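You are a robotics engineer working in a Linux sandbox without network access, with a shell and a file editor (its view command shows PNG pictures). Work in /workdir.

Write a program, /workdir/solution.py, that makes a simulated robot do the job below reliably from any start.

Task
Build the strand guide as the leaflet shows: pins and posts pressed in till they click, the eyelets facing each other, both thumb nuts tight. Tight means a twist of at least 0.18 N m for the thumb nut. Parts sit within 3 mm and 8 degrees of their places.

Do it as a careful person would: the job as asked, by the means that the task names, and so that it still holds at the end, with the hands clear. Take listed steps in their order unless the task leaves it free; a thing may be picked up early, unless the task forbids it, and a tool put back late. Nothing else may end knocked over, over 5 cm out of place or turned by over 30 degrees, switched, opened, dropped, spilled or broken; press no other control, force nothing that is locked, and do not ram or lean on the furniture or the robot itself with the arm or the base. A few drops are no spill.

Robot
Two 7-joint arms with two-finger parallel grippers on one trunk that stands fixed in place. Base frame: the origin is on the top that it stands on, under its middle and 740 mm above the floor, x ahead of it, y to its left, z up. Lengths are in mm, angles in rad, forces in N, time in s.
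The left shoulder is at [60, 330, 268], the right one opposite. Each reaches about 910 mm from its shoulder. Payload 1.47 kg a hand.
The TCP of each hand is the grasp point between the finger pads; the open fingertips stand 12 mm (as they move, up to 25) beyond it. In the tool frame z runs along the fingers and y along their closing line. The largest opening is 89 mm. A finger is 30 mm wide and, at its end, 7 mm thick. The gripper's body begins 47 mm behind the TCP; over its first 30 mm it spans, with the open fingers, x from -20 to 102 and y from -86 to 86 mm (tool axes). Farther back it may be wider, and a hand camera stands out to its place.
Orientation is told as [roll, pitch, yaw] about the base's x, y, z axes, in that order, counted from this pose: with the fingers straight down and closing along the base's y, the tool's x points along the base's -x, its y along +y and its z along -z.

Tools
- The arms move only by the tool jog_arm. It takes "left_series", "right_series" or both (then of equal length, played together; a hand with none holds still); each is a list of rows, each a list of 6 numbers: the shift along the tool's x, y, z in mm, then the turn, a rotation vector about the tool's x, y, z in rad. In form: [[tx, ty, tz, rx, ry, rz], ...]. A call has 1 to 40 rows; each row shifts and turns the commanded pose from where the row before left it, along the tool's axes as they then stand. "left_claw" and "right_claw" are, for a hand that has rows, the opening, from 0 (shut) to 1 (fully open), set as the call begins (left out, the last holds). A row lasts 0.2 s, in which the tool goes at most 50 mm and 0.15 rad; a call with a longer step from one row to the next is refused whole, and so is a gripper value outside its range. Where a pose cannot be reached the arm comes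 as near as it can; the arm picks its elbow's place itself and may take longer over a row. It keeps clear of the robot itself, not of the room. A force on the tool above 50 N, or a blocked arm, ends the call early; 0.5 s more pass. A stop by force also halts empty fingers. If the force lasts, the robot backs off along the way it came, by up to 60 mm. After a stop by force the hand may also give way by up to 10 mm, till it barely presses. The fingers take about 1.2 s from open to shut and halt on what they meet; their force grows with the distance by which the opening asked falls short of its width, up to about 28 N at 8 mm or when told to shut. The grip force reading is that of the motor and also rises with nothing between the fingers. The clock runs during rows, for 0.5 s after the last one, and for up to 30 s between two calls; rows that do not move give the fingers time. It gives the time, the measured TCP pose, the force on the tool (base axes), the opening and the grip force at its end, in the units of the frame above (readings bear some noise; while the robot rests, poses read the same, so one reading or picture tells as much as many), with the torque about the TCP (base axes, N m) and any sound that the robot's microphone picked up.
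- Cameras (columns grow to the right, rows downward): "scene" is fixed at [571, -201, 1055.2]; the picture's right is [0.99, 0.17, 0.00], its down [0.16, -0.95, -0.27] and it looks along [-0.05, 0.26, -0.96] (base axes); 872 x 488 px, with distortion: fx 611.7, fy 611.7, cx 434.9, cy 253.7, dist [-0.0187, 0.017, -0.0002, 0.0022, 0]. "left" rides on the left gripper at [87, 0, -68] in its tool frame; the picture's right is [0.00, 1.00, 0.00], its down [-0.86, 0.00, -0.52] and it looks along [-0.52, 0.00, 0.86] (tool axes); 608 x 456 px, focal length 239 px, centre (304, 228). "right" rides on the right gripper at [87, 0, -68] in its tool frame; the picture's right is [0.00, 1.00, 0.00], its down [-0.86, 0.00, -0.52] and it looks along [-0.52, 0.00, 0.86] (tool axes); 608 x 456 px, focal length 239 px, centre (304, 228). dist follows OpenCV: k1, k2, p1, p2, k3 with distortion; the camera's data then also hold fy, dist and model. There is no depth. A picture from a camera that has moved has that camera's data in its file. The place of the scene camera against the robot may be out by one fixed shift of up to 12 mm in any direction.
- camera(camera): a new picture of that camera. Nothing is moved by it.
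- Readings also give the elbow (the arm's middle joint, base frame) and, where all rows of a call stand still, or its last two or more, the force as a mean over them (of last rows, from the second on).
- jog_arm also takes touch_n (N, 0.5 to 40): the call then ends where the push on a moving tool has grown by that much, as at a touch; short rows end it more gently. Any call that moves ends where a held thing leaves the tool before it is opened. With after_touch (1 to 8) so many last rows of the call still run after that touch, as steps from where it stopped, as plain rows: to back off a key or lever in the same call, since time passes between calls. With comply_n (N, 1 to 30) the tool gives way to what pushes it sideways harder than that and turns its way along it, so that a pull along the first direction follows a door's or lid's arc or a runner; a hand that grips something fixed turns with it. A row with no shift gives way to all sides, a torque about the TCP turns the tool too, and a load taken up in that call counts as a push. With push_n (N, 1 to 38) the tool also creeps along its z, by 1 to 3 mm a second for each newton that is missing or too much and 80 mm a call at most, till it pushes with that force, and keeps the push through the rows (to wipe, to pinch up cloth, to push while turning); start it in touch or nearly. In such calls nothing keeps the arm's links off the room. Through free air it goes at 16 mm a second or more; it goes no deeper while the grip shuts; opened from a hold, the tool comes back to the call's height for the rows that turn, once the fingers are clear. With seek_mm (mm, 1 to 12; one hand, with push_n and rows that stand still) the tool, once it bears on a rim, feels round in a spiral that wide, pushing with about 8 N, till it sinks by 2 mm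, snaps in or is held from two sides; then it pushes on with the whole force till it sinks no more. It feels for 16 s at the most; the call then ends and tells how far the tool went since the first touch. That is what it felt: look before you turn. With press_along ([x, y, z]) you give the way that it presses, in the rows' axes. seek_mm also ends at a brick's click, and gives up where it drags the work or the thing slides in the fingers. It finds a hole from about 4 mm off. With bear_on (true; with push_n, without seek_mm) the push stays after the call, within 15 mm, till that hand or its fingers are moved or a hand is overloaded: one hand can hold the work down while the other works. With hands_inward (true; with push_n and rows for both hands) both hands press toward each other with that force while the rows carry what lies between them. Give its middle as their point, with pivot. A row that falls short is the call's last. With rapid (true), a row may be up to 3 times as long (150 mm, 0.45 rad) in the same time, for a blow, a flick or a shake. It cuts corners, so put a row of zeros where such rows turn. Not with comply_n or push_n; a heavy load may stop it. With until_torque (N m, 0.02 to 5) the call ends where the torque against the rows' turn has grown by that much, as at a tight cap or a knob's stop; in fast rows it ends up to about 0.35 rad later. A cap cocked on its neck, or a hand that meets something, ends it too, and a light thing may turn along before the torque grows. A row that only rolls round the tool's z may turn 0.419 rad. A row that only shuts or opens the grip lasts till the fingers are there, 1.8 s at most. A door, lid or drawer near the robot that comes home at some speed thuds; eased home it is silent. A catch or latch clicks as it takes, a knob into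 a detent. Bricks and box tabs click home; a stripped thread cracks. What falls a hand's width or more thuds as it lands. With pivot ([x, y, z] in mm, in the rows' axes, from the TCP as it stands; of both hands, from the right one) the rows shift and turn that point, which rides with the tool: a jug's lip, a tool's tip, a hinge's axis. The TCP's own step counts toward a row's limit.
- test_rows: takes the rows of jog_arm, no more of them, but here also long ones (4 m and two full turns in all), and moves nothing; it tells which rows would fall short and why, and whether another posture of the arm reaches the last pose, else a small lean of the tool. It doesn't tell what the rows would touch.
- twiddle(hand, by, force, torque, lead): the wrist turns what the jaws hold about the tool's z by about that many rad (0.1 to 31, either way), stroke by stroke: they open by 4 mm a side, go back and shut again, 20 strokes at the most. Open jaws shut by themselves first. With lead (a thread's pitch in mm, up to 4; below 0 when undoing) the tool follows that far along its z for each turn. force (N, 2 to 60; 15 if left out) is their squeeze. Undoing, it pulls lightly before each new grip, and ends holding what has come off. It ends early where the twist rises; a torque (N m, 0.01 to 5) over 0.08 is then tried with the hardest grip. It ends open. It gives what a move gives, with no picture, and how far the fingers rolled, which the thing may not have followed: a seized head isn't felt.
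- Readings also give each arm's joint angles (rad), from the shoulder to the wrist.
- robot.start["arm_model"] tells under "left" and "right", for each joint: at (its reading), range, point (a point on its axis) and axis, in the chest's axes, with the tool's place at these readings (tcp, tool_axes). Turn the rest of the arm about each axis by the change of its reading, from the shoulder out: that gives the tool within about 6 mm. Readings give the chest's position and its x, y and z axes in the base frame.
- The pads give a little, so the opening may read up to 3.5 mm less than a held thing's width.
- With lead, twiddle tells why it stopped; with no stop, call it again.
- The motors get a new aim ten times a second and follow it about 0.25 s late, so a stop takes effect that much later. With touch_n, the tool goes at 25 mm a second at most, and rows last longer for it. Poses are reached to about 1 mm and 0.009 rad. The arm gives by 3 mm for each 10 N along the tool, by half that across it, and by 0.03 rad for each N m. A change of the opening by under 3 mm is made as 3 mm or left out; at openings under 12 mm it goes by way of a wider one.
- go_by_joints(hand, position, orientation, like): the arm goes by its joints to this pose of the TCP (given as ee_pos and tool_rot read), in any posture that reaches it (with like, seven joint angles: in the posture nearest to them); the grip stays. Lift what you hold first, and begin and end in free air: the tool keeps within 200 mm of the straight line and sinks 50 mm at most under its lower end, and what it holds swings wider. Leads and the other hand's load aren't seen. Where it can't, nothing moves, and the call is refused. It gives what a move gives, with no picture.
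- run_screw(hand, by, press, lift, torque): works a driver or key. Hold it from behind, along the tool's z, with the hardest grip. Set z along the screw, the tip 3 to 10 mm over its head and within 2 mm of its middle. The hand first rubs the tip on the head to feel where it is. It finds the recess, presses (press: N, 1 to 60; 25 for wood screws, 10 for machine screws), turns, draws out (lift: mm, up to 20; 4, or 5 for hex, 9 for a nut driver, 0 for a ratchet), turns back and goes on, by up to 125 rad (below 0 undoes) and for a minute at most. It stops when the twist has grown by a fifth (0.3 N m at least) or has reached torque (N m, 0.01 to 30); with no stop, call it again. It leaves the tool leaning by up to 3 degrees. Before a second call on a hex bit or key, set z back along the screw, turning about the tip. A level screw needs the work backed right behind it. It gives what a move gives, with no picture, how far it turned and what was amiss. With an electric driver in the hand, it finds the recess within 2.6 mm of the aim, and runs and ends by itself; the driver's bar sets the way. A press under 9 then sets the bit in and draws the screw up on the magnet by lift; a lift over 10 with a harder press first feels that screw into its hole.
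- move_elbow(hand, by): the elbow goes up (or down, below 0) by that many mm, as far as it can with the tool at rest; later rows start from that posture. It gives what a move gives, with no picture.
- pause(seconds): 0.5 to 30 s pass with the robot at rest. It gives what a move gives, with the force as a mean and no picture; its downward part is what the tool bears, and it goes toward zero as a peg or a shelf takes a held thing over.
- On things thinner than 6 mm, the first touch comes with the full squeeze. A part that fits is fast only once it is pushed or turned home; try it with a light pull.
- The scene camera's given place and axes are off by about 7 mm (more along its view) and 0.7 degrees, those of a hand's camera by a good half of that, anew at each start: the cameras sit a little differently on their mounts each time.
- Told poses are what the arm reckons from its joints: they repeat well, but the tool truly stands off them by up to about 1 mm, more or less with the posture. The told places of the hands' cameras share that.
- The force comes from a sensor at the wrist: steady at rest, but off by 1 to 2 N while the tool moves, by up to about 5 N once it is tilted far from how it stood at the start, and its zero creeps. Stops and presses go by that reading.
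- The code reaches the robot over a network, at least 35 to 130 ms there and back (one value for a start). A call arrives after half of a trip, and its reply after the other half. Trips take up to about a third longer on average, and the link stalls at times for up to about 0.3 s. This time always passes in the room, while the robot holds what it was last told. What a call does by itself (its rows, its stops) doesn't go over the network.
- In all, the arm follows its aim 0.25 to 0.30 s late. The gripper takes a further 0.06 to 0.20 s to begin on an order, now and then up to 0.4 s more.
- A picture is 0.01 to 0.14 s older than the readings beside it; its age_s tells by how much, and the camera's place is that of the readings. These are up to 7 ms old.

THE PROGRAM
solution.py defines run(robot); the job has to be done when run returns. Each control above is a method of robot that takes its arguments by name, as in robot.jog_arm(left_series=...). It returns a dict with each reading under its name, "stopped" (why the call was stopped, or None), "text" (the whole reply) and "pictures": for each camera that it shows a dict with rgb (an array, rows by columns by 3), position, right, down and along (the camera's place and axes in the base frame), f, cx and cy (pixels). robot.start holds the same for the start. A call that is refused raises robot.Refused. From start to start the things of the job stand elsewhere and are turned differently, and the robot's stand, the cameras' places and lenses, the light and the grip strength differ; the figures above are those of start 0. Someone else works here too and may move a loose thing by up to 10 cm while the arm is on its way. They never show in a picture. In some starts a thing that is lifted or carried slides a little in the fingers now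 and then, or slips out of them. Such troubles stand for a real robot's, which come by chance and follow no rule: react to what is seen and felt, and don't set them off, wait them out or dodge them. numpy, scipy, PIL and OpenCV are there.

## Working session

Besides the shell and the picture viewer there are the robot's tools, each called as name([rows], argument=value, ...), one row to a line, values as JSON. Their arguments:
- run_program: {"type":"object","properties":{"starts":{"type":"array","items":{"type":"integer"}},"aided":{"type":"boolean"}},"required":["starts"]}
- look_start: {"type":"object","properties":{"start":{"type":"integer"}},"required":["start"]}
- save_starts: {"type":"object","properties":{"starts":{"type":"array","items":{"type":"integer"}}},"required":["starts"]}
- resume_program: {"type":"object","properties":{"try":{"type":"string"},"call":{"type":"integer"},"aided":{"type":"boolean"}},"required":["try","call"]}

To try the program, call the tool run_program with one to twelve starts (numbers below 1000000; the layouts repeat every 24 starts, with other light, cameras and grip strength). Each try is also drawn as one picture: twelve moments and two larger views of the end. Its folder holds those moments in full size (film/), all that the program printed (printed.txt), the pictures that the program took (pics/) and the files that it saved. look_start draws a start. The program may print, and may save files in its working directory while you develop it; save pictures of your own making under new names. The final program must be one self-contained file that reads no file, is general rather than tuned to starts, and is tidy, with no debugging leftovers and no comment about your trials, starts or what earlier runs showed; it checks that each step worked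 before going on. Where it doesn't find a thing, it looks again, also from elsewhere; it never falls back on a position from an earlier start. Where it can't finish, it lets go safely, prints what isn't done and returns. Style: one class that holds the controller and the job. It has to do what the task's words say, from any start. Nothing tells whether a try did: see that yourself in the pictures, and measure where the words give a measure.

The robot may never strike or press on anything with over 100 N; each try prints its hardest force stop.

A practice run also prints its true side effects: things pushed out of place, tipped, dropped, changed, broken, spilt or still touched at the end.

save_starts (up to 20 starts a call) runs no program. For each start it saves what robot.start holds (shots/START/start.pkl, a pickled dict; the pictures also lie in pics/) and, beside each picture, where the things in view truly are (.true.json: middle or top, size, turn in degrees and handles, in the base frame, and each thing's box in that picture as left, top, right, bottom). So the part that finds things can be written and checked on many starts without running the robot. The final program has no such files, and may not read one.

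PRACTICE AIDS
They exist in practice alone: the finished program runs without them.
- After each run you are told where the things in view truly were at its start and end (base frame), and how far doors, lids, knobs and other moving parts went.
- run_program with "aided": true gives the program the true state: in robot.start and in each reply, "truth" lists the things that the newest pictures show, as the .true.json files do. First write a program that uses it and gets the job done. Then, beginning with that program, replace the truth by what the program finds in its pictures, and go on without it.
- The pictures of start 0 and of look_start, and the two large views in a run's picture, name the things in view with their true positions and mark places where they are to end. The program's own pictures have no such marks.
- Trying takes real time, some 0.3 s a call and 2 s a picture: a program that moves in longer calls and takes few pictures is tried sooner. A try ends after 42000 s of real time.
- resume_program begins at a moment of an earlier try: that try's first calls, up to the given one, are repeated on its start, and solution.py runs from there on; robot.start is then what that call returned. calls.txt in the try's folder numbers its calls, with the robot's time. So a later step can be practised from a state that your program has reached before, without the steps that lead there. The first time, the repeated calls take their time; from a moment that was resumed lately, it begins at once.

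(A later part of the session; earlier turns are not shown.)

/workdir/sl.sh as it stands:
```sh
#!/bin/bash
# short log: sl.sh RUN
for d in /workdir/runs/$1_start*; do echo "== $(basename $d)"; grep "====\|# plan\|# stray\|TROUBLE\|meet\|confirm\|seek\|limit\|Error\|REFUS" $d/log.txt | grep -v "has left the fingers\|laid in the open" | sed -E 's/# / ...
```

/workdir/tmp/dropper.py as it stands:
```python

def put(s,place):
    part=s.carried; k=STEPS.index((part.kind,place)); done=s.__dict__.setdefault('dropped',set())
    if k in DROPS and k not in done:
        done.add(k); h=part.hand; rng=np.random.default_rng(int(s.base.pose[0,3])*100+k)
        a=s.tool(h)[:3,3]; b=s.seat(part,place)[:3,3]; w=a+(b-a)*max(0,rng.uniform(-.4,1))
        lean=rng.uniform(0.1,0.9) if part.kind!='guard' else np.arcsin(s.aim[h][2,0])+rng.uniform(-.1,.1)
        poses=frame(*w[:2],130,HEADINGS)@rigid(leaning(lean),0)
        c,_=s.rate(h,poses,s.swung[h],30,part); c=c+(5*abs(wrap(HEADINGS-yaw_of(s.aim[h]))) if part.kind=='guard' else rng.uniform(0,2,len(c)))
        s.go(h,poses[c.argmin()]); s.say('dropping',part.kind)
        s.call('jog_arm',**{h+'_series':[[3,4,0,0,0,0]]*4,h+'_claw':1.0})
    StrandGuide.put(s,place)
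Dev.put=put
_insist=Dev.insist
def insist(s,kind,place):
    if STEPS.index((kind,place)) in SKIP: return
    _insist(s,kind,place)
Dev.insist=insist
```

run_program(starts=[4,13,14,20,22,23], aided=true)

```text
start 4: the program ran to its end; ended at 1868 s after 1180 calls; force stops 0; side effects: none; picture: runs/035_start4/film.png
truly, at the start (base frame, mm): strand guide base middle [348.0, 120.0, 29.0], turned 53.0 degrees; grooved roller middle [198.0, -284.0, 11.0], turned 40.0 degrees; grooved roller middle [259.0, -233.0, 11.0], turned 40.0 degrees; grooved roller middle [321.0, -182.0, 11.0], turned 40.0 degrees; grooved roller middle [180.0, -201.0, 11.0], turned 40.0 degrees; grooved roller middle [242.0, -150.0, 11.0], turned 40.0 degrees; spacer sleeve middle [701.0, 172.0, 15.0], turned 37.0 degrees; spacer sleeve middle [752.0, 211.0, 15.0], turned 37.0 degrees; roller guard middle [635.0, 314.0, 33.0], turned 37.0 degrees; axle pin middle [77.0, -170.0, 25.0], turned 40.0 degrees; axle pin middle [115.0, -138.0, 25.0], turned 40.0 degrees; axle pin middle [154.0, -106.0, 25.0], turned 40.0 degrees; axle pin middle [192.0, -74.0, 25.0], turned 40.0 degrees; axle pin middle [231.0, -42.0, 25.0], turned 40.0 degrees; eyelet post middle [660.0, 223.0, 22.0], turned 37.0 degrees; thumb nut middle [645.0, 143.0, 12.0], turned 37.0 degrees
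truly, at the end (base frame, mm): strand guide base middle [348.0, 120.0, 29.0], turned 53.0 degrees; grooved roller middle [325.0, 62.0, 31.0], turned 11.0 degrees; grooved roller middle [361.0, 110.0, 31.0], turned 154.0 degrees; grooved roller middle [317.0, 106.0, 31.0], turned -77.0 degrees; grooved roller middle [397.0, 158.0, 31.0], turned 22.0 degrees; grooved roller middle [352.0, 154.0, 31.0], turned -109.0 degrees; spacer sleeve middle [701.0, 172.0, 15.0], turned 37.0 degrees; spacer sleeve middle [752.0, 210.0, 15.0], turned 37.0 degrees; roller guard middle [635.0, 314.0, 33.0], turned 37.0 degrees; axle pin middle [325.0, 62.0, 28.0], turned -17.0 degrees; axle pin middle [361.0, 110.0, 28.0], turned 173.0 degrees; axle pin middle [397.0, 158.0, 28.0], turned -125.0 degrees; axle pin middle [317.0, 106.0, 28.0], turned -97.0 degrees; axle pin middle [353.0, 154.0, 28.0], turned 13.0 degrees; eyelet post middle [338.0, 415.0, 7.0], turned 141.0 degrees; thumb nut middle [645.0, 142.0, 12.0], turned 37.0 degrees
Setback: the roller has left the fingers.
Setback: the roller has left the fingers.
Setback: the roller has left the fingers.
Setback: the post has left the fingers.
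Setback: no loose post is in sight.
Setback: no loose post is in sight.
Setback: no loose post is in sight.
Setback: no loose post is in sight.
Setback: no loose post is in sight.
Setback: no loose post is in sight.
Setback: no loose post is in sight.
Setback: no loose post is in sight.
Setback: no loose post is in sight.
Setback: no loose post is in sight.
Stopped: the post could not be set. Not done: post, sleeve, sleeve, guard, nut, nut.
t=1868 calls=1180

start 13: the program ran to its end; ended at 1636 s after 1094 calls; force stops 1, the hardest at 50 N; side effects: none; picture: runs/035_start13/film.png
truly, at the start (base frame, mm): strand guide base middle [446.0, 162.0, 29.0], turned 45.0 degrees; grooved roller middle [271.0, -292.0, 11.0], turned 33.0 degrees; grooved roller middle [338.0, -248.0, 11.0], turned 33.0 degrees; grooved roller middle [405.0, -204.0, 11.0], turned 33.0 degrees; grooved roller middle [263.0, -208.0, 11.0], turned 33.0 degrees; grooved roller middle [330.0, -164.0, 11.0], turned 33.0 degrees; spacer sleeve middle [787.0, 215.0, 15.0], turned 54.0 degrees; spacer sleeve middle [825.0, 267.0, 15.0], turned 54.0 degrees; roller guard middle [682.0, 331.0, 33.0], turned 54.0 degrees; axle pin middle [164.0, -166.0, 25.0], turned 33.0 degrees; axle pin middle [205.0, -138.0, 25.0], turned 33.0 degrees; axle pin middle [247.0, -111.0, 25.0], turned 33.0 degrees; axle pin middle [289.0, -83.0, 25.0], turned 33.0 degrees; axle pin middle [331.0, -56.0, 25.0], turned 33.0 degrees; eyelet post middle [733.0, 251.0, 22.0], turned 54.0 degrees; thumb nut middle [742.0, 170.0, 12.0], turned 54.0 degrees
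truly, at the end (base frame, mm): strand guide base middle [446.0, 162.0, 29.0], turned 45.0 degrees; grooved roller middle [415.0, 109.0, 31.0], turned -106.0 degrees; grooved roller middle [458.0, 150.0, 31.0], turned -131.0 degrees; grooved roller middle [413.0, 153.0, 31.0], turned 148.0 degrees; grooved roller middle [500.0, 193.0, 31.0], turned -5.0 degrees; grooved roller middle [455.0, 195.0, 31.0], turned -72.0 degrees; spacer sleeve middle [779.0, 196.0, 13.0], turned 130.0 degrees; spacer sleeve middle [833.0, 270.0, 15.0], turned 56.0 degrees; roller guard middle [688.0, 329.0, 33.0], turned 56.0 degrees; axle pin middle [415.0, 108.0, 28.0], turned -162.0 degrees; axle pin middle [458.0, 151.0, 28.0], turned -61.0 degrees; axle pin middle [500.0, 193.0, 28.0], turned -61.0 degrees; axle pin middle [413.0, 153.0, 28.0], turned 18.0 degrees; axle pin middle [456.0, 195.0, 28.0], turned 148.0 degrees; eyelet post middle [521.0, 237.0, 25.0], turned -135.0 degrees; thumb nut middle [753.0, 170.0, 12.0], turned 56.0 degrees
Setback: the roller has left the fingers.
Setback: the roller has left the fingers.
Setback: the roller has left the fingers.
Setback: the post has left the fingers.
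Setback: the hand cannot get over its place.
Setback: the hand cannot get over its place.
Setback: the hand cannot get over its place.
Setback: the post has left the fingers.
Setback: the post had to be laid in the open first.
Setback: the sleeve has left the fingers.
Setback: the fingers missed the sleeve.
Setback: the fingers missed the sleeve.
Setback: the fingers missed the sleeve.
Setback: the fingers missed the sleeve.
Setback: the fingers missed the sleeve.
Setback: the fingers missed the sleeve.
Setback: the fingers missed the sleeve.
Setback: the fingers missed the sleeve.
Setback: the fingers missed the sleeve.
Stopped: the sleeve could not be set. Not done: sleeve, sleeve, guard, nut, nut.
t=1636 calls=1094

start 14: the program ran to its end; ended at 1550 s after 948 calls; force stops 1, the hardest at 50 N; side effects: none; picture: runs/035_start14/film.png
truly, at the start (base frame, mm): strand guide base middle [422.0, 122.0, 29.0], turned 45.0 degrees; grooved roller middle [269.0, -287.0, 11.0], turned 33.0 degrees; grooved roller middle [336.0, -244.0, 11.0], turned 33.0 degrees; grooved roller middle [403.0, -201.0, 11.0], turned 33.0 degrees; grooved roller middle [262.0, -203.0, 11.0], turned 33.0 degrees; grooved roller middle [329.0, -159.0, 11.0], turned 33.0 degrees; spacer sleeve middle [762.0, 197.0, 15.0], turned 40.0 degrees; spacer sleeve middle [812.0, 238.0, 15.0], turned 39.0 degrees; roller guard middle [689.0, 337.0, 33.0], turned 39.0 degrees; axle pin middle [162.0, -159.0, 25.0], turned 33.0 degrees; axle pin middle [204.0, -132.0, 25.0], turned 33.0 degrees; axle pin middle [247.0, -105.0, 25.0], turned 33.0 degrees; axle pin middle [289.0, -78.0, 25.0], turned 33.0 degrees; axle pin middle [331.0, -51.0, 25.0], turned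 33.0 degrees; eyelet post middle [721.0, 244.0, 22.0], turned 42.0 degrees; thumb nut middle [708.0, 164.0, 12.0], turned 40.0 degrees
truly, at the end (base frame, mm): strand guide base middle [421.0, 122.0, 29.0], turned 45.0 degrees; grooved roller middle [390.0, 69.0, 31.0], turned 101.0 degrees; grooved roller middle [433.0, 111.0, 31.0], turned -44.0 degrees; grooved roller middle [388.0, 113.0, 31.0], turned -39.0 degrees; grooved roller middle [475.0, 153.0, 31.0], turned 113.0 degrees; grooved roller middle [431.0, 155.0, 31.0], turned -157.0 degrees; spacer sleeve middle [762.0, 197.0, 15.0], turned 40.0 degrees; spacer sleeve middle [811.0, 238.0, 15.0], turned 39.0 degrees; roller guard middle [689.0, 338.0, 33.0], turned 39.0 degrees; axle pin middle [390.0, 68.0, 28.0], turned -68.0 degrees; axle pin middle [433.0, 111.0, 28.0], turned 23.0 degrees; axle pin middle [475.0, 153.0, 28.0], turned 128.0 degrees; axle pin middle [388.0, 113.0, 28.0], turned 178.0 degrees; axle pin middle [431.0, 155.0, 28.0], turned 14.0 degrees; eyelet post middle [496.0, 197.0, 25.0], turned 46.0 degrees; thumb nut middle [708.0, 164.0, 12.0], turned 40.0 degrees
Setback: the pin has left the fingers.
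Setback: the pin has left the fingers.
Setback: the roller has left the fingers.
Setback: the roller has left the fingers.
Setback: the roller has left the fingers.
Setback: the post has left the fingers.
Setback: the post had to be laid in the open first.
Setback: the post has left the fingers.
Setback: the fingers missed the post.
Setback: the fingers missed the post.
Setback: the fingers missed the post.
Setback: the fingers missed the post.
Setback: the fingers missed the post.
Setback: the fingers missed the post.
Setback: the fingers missed the post.
Setback: the fingers missed the post.
Setback: the fingers missed the post.
Stopped: the post could not be set. Not done: post, sleeve, sleeve, guard, nut, nut.
t=1550 calls=948

start 20: the program ran to its end; ended at 1969 s after 1254 calls; force stops 1, the hardest at 50 N; side effects: sg post0 on the floor; picture: runs/035_start20/film.png
truly, at the start (base frame, mm): strand guide base middle [444.0, 119.0, 29.0], turned 54.0 degrees; grooved roller middle [252.0, -269.0, 11.0], turned 37.0 degrees; grooved roller middle [317.0, -221.0, 11.0], turned 37.0 degrees; grooved roller middle [381.0, -173.0, 11.0], turned 37.0 degrees; grooved roller middle [240.0, -185.0, 11.0], turned 37.0 degrees; grooved roller middle [304.0, -137.0, 11.0], turned 37.0 degrees; spacer sleeve middle [768.0, 189.0, 15.0], turned 38.0 degrees; spacer sleeve middle [819.0, 228.0, 15.0], turned 38.0 degrees; roller guard middle [700.0, 329.0, 33.0], turned 38.0 degrees; axle pin middle [138.0, -149.0, 25.0], turned 37.0 degrees; axle pin middle [178.0, -119.0, 25.0], turned 37.0 degrees; axle pin middle [218.0, -89.0, 25.0], turned 37.0 degrees; axle pin middle [258.0, -59.0, 25.0], turned 37.0 degrees; axle pin middle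 [298.0, -29.0, 25.0], turned 37.0 degrees; eyelet post middle [726.0, 238.0, 22.0], turned 38.0 degrees; thumb nut middle [712.0, 158.0, 12.0], turned 38.0 degrees
truly, at the end (base frame, mm): strand guide base middle [444.0, 119.0, 29.0], turned 54.0 degrees; grooved roller middle [422.0, 61.0, 31.0], turned -99.0 degrees; grooved roller middle [492.0, 158.0, 31.0], turned 36.0 degrees; grooved roller middle [413.0, 105.0, 31.0], turned -170.0 degrees; grooved roller middle [457.0, 109.0, 31.0], turned 140.0 degrees; grooved roller middle [448.0, 153.0, 31.0], turned -162.0 degrees; spacer sleeve middle [768.0, 189.0, 15.0], turned 38.0 degrees; spacer sleeve middle [819.0, 228.0, 15.0], turned 38.0 degrees; roller guard middle [700.0, 330.0, 33.0], turned 38.0 degrees; axle pin middle [422.0, 61.0, 28.0], turned -170.0 degrees; axle pin middle [457.0, 109.0, 28.0], turned -60.0 degrees; axle pin middle [492.0, 158.0, 28.0], turned -119.0 degrees; axle pin middle [413.0, 105.0, 28.0], turned -40.0 degrees; axle pin middle [448.0, 153.0, 28.0], turned 160.0 degrees; thumb nut middle [712.0, 158.0, 12.0], turned 38.0 degrees; eyelet post middle [506.0, 205.0, 25.0], turned -126.0 degrees
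Setback: the roller has left the fingers.
Setback: the roller is not where it was.
Setback: the roller has left the fingers.
Setback: the roller has left the fingers.
Setback: the post has left the fingers.
Setback: the post has left the fingers.
Setback: no loose post is in sight.
Setback: no loose post is in sight.
Setback: no loose post is in sight.
Setback: no loose post is in sight.
Setback: no loose post is in sight.
Setback: no loose post is in sight.
Setback: no loose post is in sight.
Setback: no loose post is in sight.
Setback: no loose post is in sight.
Setback: no loose post is in sight.
Stopped: the post could not be set. Not done: post, sleeve, sleeve, guard, nut, nut.
t=1969 calls=1254

start 22: the program ran to its end; ended at 1839 s after 1231 calls; force stops 1, the hardest at 50 N; side effects: none; picture: runs/035_start22/film.png
truly, at the start (base frame, mm): strand guide base middle [413.0, 137.0, 29.0], turned 49.0 degrees; grooved roller middle [273.0, -281.0, 11.0], turned 40.0 degrees; grooved roller middle [334.0, -229.0, 11.0], turned 40.0 degrees; grooved roller middle [395.0, -177.0, 11.0], turned 40.0 degrees; grooved roller middle [255.0, -198.0, 11.0], turned 40.0 degrees; grooved roller middle [316.0, -146.0, 11.0], turned 40.0 degrees; spacer sleeve middle [789.0, 210.0, 15.0], turned 52.0 degrees; spacer sleeve middle [829.0, 260.0, 15.0], turned 52.0 degrees; roller guard middle [689.0, 330.0, 33.0], turned 52.0 degrees; axle pin middle [151.0, -168.0, 25.0], turned 40.0 degrees; axle pin middle [189.0, -136.0, 25.0], turned 40.0 degrees; axle pin middle [227.0, -103.0, 25.0], turned 40.0 degrees; axle pin middle [265.0, -71.0, 25.0], turned 40.0 degrees; axle pin middle [303.0, -38.0, 25.0], turned 40.0 degrees; eyelet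 post middle [736.0, 248.0, 22.0], turned 52.0 degrees; thumb nut middle [742.0, 167.0, 12.0], turned 52.0 degrees
truly, at the end (base frame, mm): 
Setback: the pin has left the fingers.
Setback: the fingers missed the pin.
Setback: the pin has left the fingers.
Setback: the roller has left the fingers.
Setback: the fingers missed the roller.
Setback: the roller has left the fingers.
Setback: the roller has left the fingers.
Setback: the post has left the fingers.
Setback: the post has left the fingers.
Setback: the post had to be laid in the open first.
Setback: the sleeve has left the fingers.
Setback: the sleeve has left the fingers.
Setback: the guard has left the fingers.
Setback: the nut has left the fingers.
Setback: the hands cannot meet.
Setback: the hands cannot meet.
Setback: the hands cannot meet.
Setback: the hands cannot meet.
Setback: the hands cannot meet.
Setback: the hands cannot meet.
Setback: the hands cannot meet.
Setback: the hands cannot meet.
Setback: the hands cannot meet.
Stopped: the nut could not be set. Not done: nut, nut.
t=1839 calls=1231

start 23: the program ran to its end; ended at 5262 s after 1544 calls; force stops 0; side effects: none; picture: runs/035_start23/film.png
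truly, at the start (base frame, mm): strand guide base middle [445.0, 119.0, 29.0], turned 39.0 degrees; grooved roller middle [293.0, -283.0, 11.0], turned 49.0 degrees; grooved roller middle [345.0, -222.0, 11.0], turned 49.0 degrees; grooved roller middle [398.0, -162.0, 11.0], turned 49.0 degrees; grooved roller middle [262.0, -203.0, 11.0], turned 49.0 degrees; grooved roller middle [315.0, -143.0, 11.0], turned 49.0 degrees; spacer sleeve middle [770.0, 232.0, 15.0], turned 60.0 degrees; spacer sleeve middle [802.0, 287.0, 15.0], turned 60.0 degrees; roller guard middle [654.0, 337.0, 33.0], turned 60.0 degrees; axle pin middle [155.0, -189.0, 25.0], turned 49.0 degrees; axle pin middle [188.0, -152.0, 25.0], turned 49.0 degrees; axle pin middle [221.0, -114.0, 25.0], turned 49.0 degrees; axle pin middle [254.0, -76.0, 25.0], turned 49.0 degrees; axle pin middle [287.0, -39.0, 25.0], turned 49.0 degrees; eyelet post middle [712.0, 262.0, 22.0], turned 60.0 degrees; thumb nut middle [729.0, 182.0, 12.0], turned 60.0 degrees
truly, at the end (base frame, mm): strand guide base middle [444.0, 120.0, 29.0], turned 38.0 degrees; grooved roller middle [408.0, 70.0, 31.0], turned 13.0 degrees; grooved roller middle [501.0, 145.0, 31.0], turned 82.0 degrees; grooved roller middle [458.0, 152.0, 31.0], turned -29.0 degrees; grooved roller middle [455.0, 107.0, 31.0], turned 147.0 degrees; grooved roller middle [411.0, 114.0, 31.0], turned -172.0 degrees; spacer sleeve middle [484.0, 191.0, 29.0], turned -15.0 degrees; spacer sleeve middle [365.0, 99.0, 29.0], turned 21.0 degrees; roller guard middle [444.0, 121.0, 52.0], turned 38.0 degrees; axle pin middle [408.0, 70.0, 28.0], turned 7.0 degrees; axle pin middle [455.0, 107.0, 28.0], turned -43.0 degrees; axle pin middle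 [502.0, 144.0, 28.0], turned -43.0 degrees; axle pin middle [411.0, 114.0, 28.0], turned 87.0 degrees; axle pin middle [458.0, 152.0, 28.0], turned 47.0 degrees; eyelet post middle [527.0, 186.0, 25.0], turned -142.0 degrees; thumb nut middle [483.0, 192.0, 53.0], turned 162.0 degrees
Setback: the roller has left the fingers.
Setback: the roller has left the fingers.
Setback: the roller has left the fingers.
Setback: the post has left the fingers.
Setback: the post had to be laid in the open first.
Setback: the post has left the fingers.
Setback: the post had to be laid in the open first.
Setback: the sleeve has left the fingers.
Setback: the sleeve had to be laid in the open first.
Setback: the sleeve has left the fingers.
Setback: the sleeve had to be laid in the open first.
Setback: the guard has left the fingers.
Setback: the nut is not where it was.
Setback: the nut has left the fingers.
Setback: the nut had to be laid in the open first.
Setback: the nut has left the fingers.
Setback: the nut does not get tight.
Setback: the nut does not get tight.
Setback: the nut does not get tight.
Setback: the nut does not get tight.
Setback: the nut does not get tight.
Setback: the nut does not get tight.
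Setback: the nut does not get tight.
Setback: the nut does not get tight.
Setback: the nut does not get tight.
Stopped: the nut could not be set. Not done: nut.
t=5262 calls=1544
```

```bash
cd /workdir; ./sl.sh 035 | grep "==\|seen\|nothing\|!!" | sed -E 's/(nothing;)+/nothing+;/g' | cut -c1-520
```

```text
== 035_start13
[5];plan(330,-163,4)rF c2 set;seen 0° f0.65 true None None;plan(332,56,0)lF c3 set;OK [0.1 0.3 0. ] tilt 180 
[7];plan(263,-207,4)lF c5 set;seen 0° f0.69 true 180;plan(388,-42,0)rF c3 set;OK [-0.7 -0.6 0. ] tilt 180 
[9];plan(271,-292,4)rF c2 set;seen 0° f0.71 true 180;plan(270,-201,4)rF c2 set;OK [-0.4 -1. 0. ] tilt 180 
[10];plan(732,251,5)lT c6 set;seen 89° f0.56 true 90;plan(538,424,6)lT c13 pass;meet17;539 go_by_joints REFUSED it found no way there; nothing moved;!! hand cannot get over its place;!! hand cannot get over its place;!! hand cannot get over its place;seen 0° f0.52 true 0;plan(593,136,0)lF c2 set;OK [0.6 0.7 0.3] tilt 0 
[11];plan(772,307,5)lT c4 set;seen 92° f0.56 true None None;plan(640,172,7)lT c25 free;seen 91° f0.57 true None None;plan(614,150,7)lT c14 pass;meet17;725 go_by_joints REFUSED it found no way there; nothing moved;OK [149.3 149. 0.3] tilt 0 
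[12];plan(786,215,4)lT c7 set;seen 88° f0.22 true None None;plan(726,255,6)lT c182 free;!! fingers missed the sleeve;nothing+;seen 74° f0.28 true None None;plan(578,268,4)lT c83 free;!! fingers missed the sleeve;seen 61° f0.25 true None None;plan(587,265,7)lT c50 free;!! fingers missed the sleeve;seen 69° f0.28 true None None;plan(585,263,3)lT c84 free;!! fingers missed the sleeve;seen 61° f0.25 true None None;plan(586,264,5)lT c75 free;!! fingers missed the sleeve;seen 71° f0.27 true None None;plan(585,264,6)lT c9
== 035_start14
[0];plan(329,-51,5)rF c3 set;seen 0° f0.39 true 0;plan(373,21,18)lF c4 set;LIMIT;OK [ 0. -0.4 0. ] tilt 1 
[4];plan(162,-159,5)lF c6 set;seen 0° f0.50 true 0;plan(256,-97,13)rF c2 set;OK [ 0.5 -0.4 0. ] tilt 0 
[5];plan(328,-159,4)rF c2 set;seen 0° f0.75 true 0;plan(340,-178,4)rF c2 set;OK [ 0.2 -0.2 0. ] tilt 0 
[7];plan(260,-202,4)rF c2 set;seen 0° f0.75 true 0;plan(235,-192,4)rF c2 set;OK [-0.2 0.2 0. ] tilt 0 
[9];plan(267,-287,4)rF c2 set;seen 91° f0.26 true 90;plan(334,-85,22)rF c15 pass;meet2;OK [ 0.5 -0.5 0. ] tilt 180 
[10];plan(721,245,5)lF c6 set;seen 92° f0.56 true 90;plan(597,245,12)lF c48 free;seen 92° f0.59 true 90;plan(590,108,7)lF c14 pass;meet16;OK [-0.1 -0.1 0.3] tilt 0 
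[11];plan(774,289,5)lF c55 set;seen 180° f0.31 true None None;plan(427,77,55)lF c16 pass;!! fingers missed the post;seen 180° f0.30 true None None;plan(427,77,55)lF c18 pass;!! fingers missed the post;seen 180° f0.31 true None None;plan(427,77,55)lF c28 pass;!! fingers missed the post;seen 180° f0.31 true None None;plan(427,77,55)lF c30 pass;!! fingers missed the post;seen 180° f0.30 true None None;plan(427,77,55)lF c40 pass;!! fingers missed the post;seen 180° f0.30 true None None;plan(427,77,55)lF c42 pass;!! fin
== 035_start20
[5];plan(305,-136,4)rF c2 set;seen 0° f0.71 true 180;plan(402,23,18)lF c3 set;OK [ 0.4 -0.8 0. ] tilt 180 
[7];plan(317,-220,4)lF c5 set;!! roller is not where it was;plan(386,-162,4)rF c1 set;seen 20° f0.67 true 20;plan(385,-99,10)rF c6 set;OK [-0.6 -0.1 0. ] tilt 0 
[9];plan(253,-268,4)rF c3 set;seen 0° f0.74 true 180;plan(294,-188,4)rF c2 set;OK [-2.3 -0.8 0. ] tilt 180 
[10];plan(726,240,5)lF c5 set;seen 91° f0.58 true 90;plan(513,73,7)lF c14 pass;meet17;plan(780,281,5)lT c5 set;OK [ 79.2 -682.3 -757.7] tilt 90 
[11];TROUBLE no loose post is in sight;TROUBLE no loose post is in sight;TROUBLE no loose post is in sight;TROUBLE no loose post is in sight;TROUBLE no loose post is in sight;TROUBLE no loose post is in sight;TROUBLE no loose post is in sight;TROUBLE no loose post is in sight;TROUBLE no loose post is in sight;TROUBLE no loose post is in sight;!! post could not be set;
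== 035_start22
[1];plan(265,-71,5)rF c2 set;seen 68° f0.23 true 71;plan(343,47,3)lF c28 free;!! fingers missed the pin;seen 99° f0.24 true 100;plan(347,49,10)lF c40 free;seen 112° f0.36 true 112;plan(303,4,18)lF c21 pass;meet3;OK [0.1 1.1 0. ] tilt 0 
[5];plan(315,-146,4)rF c2 set;seen 0° f0.72 true 0;plan(321,-137,4)rF c2 set;OK [-0.2 0.9 0. ] tilt 0 
[7];plan(254,-198,4)rF c2 set;!! fingers missed the roller;plan(322,-135,4)rF c4 set;seen 0° f0.69 true 0;plan(400,54,18)lF c2 set;OK [-1.4 1.9 0. ] tilt 0 
[9];plan(272,-281,4)lF c6 set;seen 0° f0.73 true 180;plan(338,-75,4)rF c4 set;OK [0.2 0.3 0. ] tilt 180 
[10];plan(735,246,5)lT c5 set;seen 92° f0.56 true 90;plan(749,229,25)lT c15 pass;meet17;669 go_by_joints REFUSED it found no way there; nothing moved;OK [0.1 0. 0.3] tilt 0 
[11];plan(778,301,5)lT c61 set;seen 93° f0.57 true None None;plan(739,182,12)lT c25 free;seen 92° f0.61 true None None;plan(629,117,7)lT c14 pass;meet17;831 go_by_joints REFUSED it found no way there; nothing moved;OK [137.8 161.6 0.3] tilt 0 
[12];plan(789,209,4)lT c6 set;seen 0° f0.66 true 0;plan(772,192,4)lT c3 set;OK [-0.7 1.7 0. ] tilt 0 
[13];plan(829,260,4)lT c4 set;seen 0° f0.73 true 180;plan(539,-64,0)rF c2 set;OK [0.7 1.1 0. ] tilt 180 
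[14];plan(690,326,20)lT c46 set;seen 0° f0.67 true 0;plan(693,325,22)lT c0 set;OK [-0.7 1.8 -0.5] tilt 2 
[15];plan(743,166,4)lT c2 set;seen 180° f0.50 true 180;plan(744,179,24)lT c16 pass;meet11;1136 go_by_joints REFUSED it found no way there; nothing moved;1138 go_by_joints REFUSED it found no way there; nothing moved;1139 go_by_joints REFUSED it found no way there; nothing moved;!! hands cannot meet;meet11;1146 go_by_joints REFUSED it found no way there; nothing moved;1148 go_by_joints REFUSED it found no way there; nothing moved;1149 go_by_joints REFUSED it found no way there; nothing moved;!! hands cannot meet;mee
== 035_start23
[5];plan(397,-163,4)rF c1 set;seen 0° f0.67 true 0;plan(417,-7,0)lF c4 set;OK [-1. 0. 0.] tilt 0 
[7];plan(344,-223,4)lF c6 set;seen 0° f0.73 true 0;plan(367,-141,4)rF c2 set;OK [-0.1 1.3 0. ] tilt 0 
[9];plan(291,-283,4)rF c1 set;seen 24° f0.64 true 22;plan(169,-207,11)rF c8 set;OK [-0.4 1.3 1. ] tilt 1 
[10];plan(711,261,5)lT c4 set;seen 90° f0.53 true 90;plan(666,234,10)lT c43 free;seen 89° f0.57 true 90;plan(609,68,6)lT c15 pass;meet17;550 go_by_joints REFUSED it found no way there; nothing moved;OK [0. 0.4 0.3] tilt 0 
[11];plan(747,322,5)lT c20 set;seen 84° f0.54 true None None;plan(610,226,15)lT c25 free;seen 91° f0.57 true None None;plan(638,94,7)lT c14 pass;meet17;703 go_by_joints REFUSED it found no way there; nothing moved;OK [164.9 133.9 0.3] tilt 0 
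[12];plan(770,231,4)lT c5 set;seen 68° f0.39 true 68;plan(561,261,12)lT c27 free;seen 88° f0.56 true 90;plan(635,98,9)lT c14 pass;meet3;847 go_by_joints REFUSED it found no way there; nothing moved;OK [-0.1 0.4 0. ] tilt 0 
[13];plan(802,286,4)lT c8 set;seen 92° f0.49 true 90;plan(340,213,9)lT c35 free;seen 89° f0.58 true 90;plan(549,40,9)lT c15 pass;meet3;982 go_by_joints REFUSED it found no way there; nothing moved;OK [-0.5 1.6 0. ] tilt 180 
[14];plan(656,335,20)lT c51 set;seen 0° f0.61 true 0;plan(654,334,20)lT c0 set;OK [-0.1 0.7 -0.5] tilt 2 
[15];plan(729,182,4)lT c2 set;!! nut is not where it was;plan(752,230,4)lT c3 set;seen 80° f0.20 true 90;plan(532,226,11)lT c39 free;seen 93° f0.24 true 90;plan(621,82,14)lT c15 pass;meet3;1186 go_by_joints REFUSED it found no way there; nothing moved;OK [-0.3 1.2 0. ] tilt 0 
[16];plan(826,346,4)lT c7 set;seen 31° f0.47 true None None;plan(706,282,8)lT c6 set;!! nut does not get tight;!! nut does not get tight;!! nut does not get tight;!! nut does not get tight;!! nut does not get tight;!! nut does not get tight;!! nut does not get tight;!! nut does not get tight;!! nut does not get tight;!! nut could not be set;
== 035_start4
[5];plan(241,-150,4)rF c2 set;247 go_by_joints REFUSED it found no way there; nothing moved;seen 0° f0.72 true 0;plan(259,-175,4)rF c2 set;OK [-0.4 0.4 0. ] tilt 0 
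[7];plan(180,-201,4)rF c5 set;335 go_by_joints REFUSED it found no way there; nothing moved;336 go_by_joints REFUSED it found no way there; nothing moved;seen 30° f0.62 true 29;plan(290,-51,8)rF c4 set;OK [ 0.4 -0.3 0. ] tilt 1 
[9];plan(197,-285,4)rF c7 set;427 go_by_joints REFUSED it found no way there; nothing moved;428 go_by_joints REFUSED it found no way there; nothing moved;seen 0° f0.69 true 0;plan(283,-15,0)rF c5 set;OK [-0.1 -0.2 0. ] tilt 0 
[11];TROUBLE no loose post is in sight;TROUBLE no loose post is in sight;TROUBLE no loose post is in sight;TROUBLE no loose post is in sight;TROUBLE no loose post is in sight;TROUBLE no loose post is in sight;TROUBLE no loose post is in sight;TROUBLE no loose post is in sight;TROUBLE no loose post is in sight;TROUBLE no loose post is in sight;!! post could not be set;
```

```bash
cd /workdir; ls; wc -l src/*.py; cat mk.sh; cat mkd.sh; cat ed.py; cat sl.sh
```

```text
__pycache__
dev.py
dev0.py
e.py
ed.py
final.py
geo1.py
geo2.py
kin.py
kin2.py
lib0.py
mk.sh
mkd.sh
pics
runs
shots
sl.sh
sm.py
solution.py
src
src_024
src_026
src_032
src_034
start0
tmp
tools.py
vt.py
  405 src/a_geometry.py
  388 src/b_vision.py
  232 src/c_motion.py
  739 src/d_job.py
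 1764 total
#!/bin/bash
# mk.sh [stop step] [resume state file]
cd /workdir
cat src/a_geometry.py src/b_vision.py src/c_motion.py src/d_job.py > final.py
{ cat final.py; echo "STOP=${1:-99}; RESUME='${2:-}'"; cat dev.py; } > solution.py
python3 -m py_compile solution.py
#!/bin/bash
# mkd.sh stop drops skip [resume]
cd /workdir; ./mk.sh $1 $4; { echo "DROPS=$2; SKIP=$3"; cat tmp/dropper.py; } >> solution.py; python3 -m py_compile solution.py
def ed(f,*pairs):
    p='/workdir/src/'+f if not f.startswith('dev') else '/workdir/'+f; s=open(p).read()
    for a,b in zip(pairs[::2],pairs[1::2]):
        assert s.count(a)==1,(s.count(a),a)
        s=s.replace(a,b)
    open(p,'w').write(s)
def sub(f,start,end,new):
    p='/workdir/src/'+f; s=open(p).read(); a=s.index(start); b=s.index(end,a+1) if end else len(s)
    open(p,'w').write(s[:a]+new+s[b:])
#!/bin/bash
# short log: sl.sh RUN
for d in /workdir/runs/$1_start*; do echo "== $(basename $d)"; grep "====\|# plan\|# stray\|TROUBLE\|meet\|confirm\|seek\|limit\|Error\|REFUS" $d/log.txt | grep -v "has left the fingers\|laid in the open" | sed -E 's/# //; s/stray ([a-z]+) \[[^]]*\]/stray/; s/ f-?0\...\)/)/; s/==== step ([0-9]+) .*/[\1]/; s/plan [a-z]+\(([-0-9]+)\.. ([-0-9]+)\.. ([-0-9]+)[^)]*\) (.)[a-z]+ (.)[a-z]+ cost ([0-9]+)\.. lean ([-0-9.]+) head [-0-9]+/plan(\1,\2,\3)\4\5 c\6/; s/confirm [a-z]+\([^)]*\) *(true-est)?/OK/; s/ yaw [-0-9.]+//; s/meet cost ([0-9]+).*/meet\1/; s/.*seek.*/SEEK/; s/.*passed its limit.*/LIMIT/; s/stray None None None/nothing/; s/ err \(.*//; s/ +/ /g; s/stray tilt ([0-9]+) fit ([0-9.]+) col [0-9.]+ (true tilt )?/seen \1° f\2 true /; s/TROUBLE the/!!/' | tr '\n' ';' | sed 's/;\[/\n[/g'; echo; done
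```

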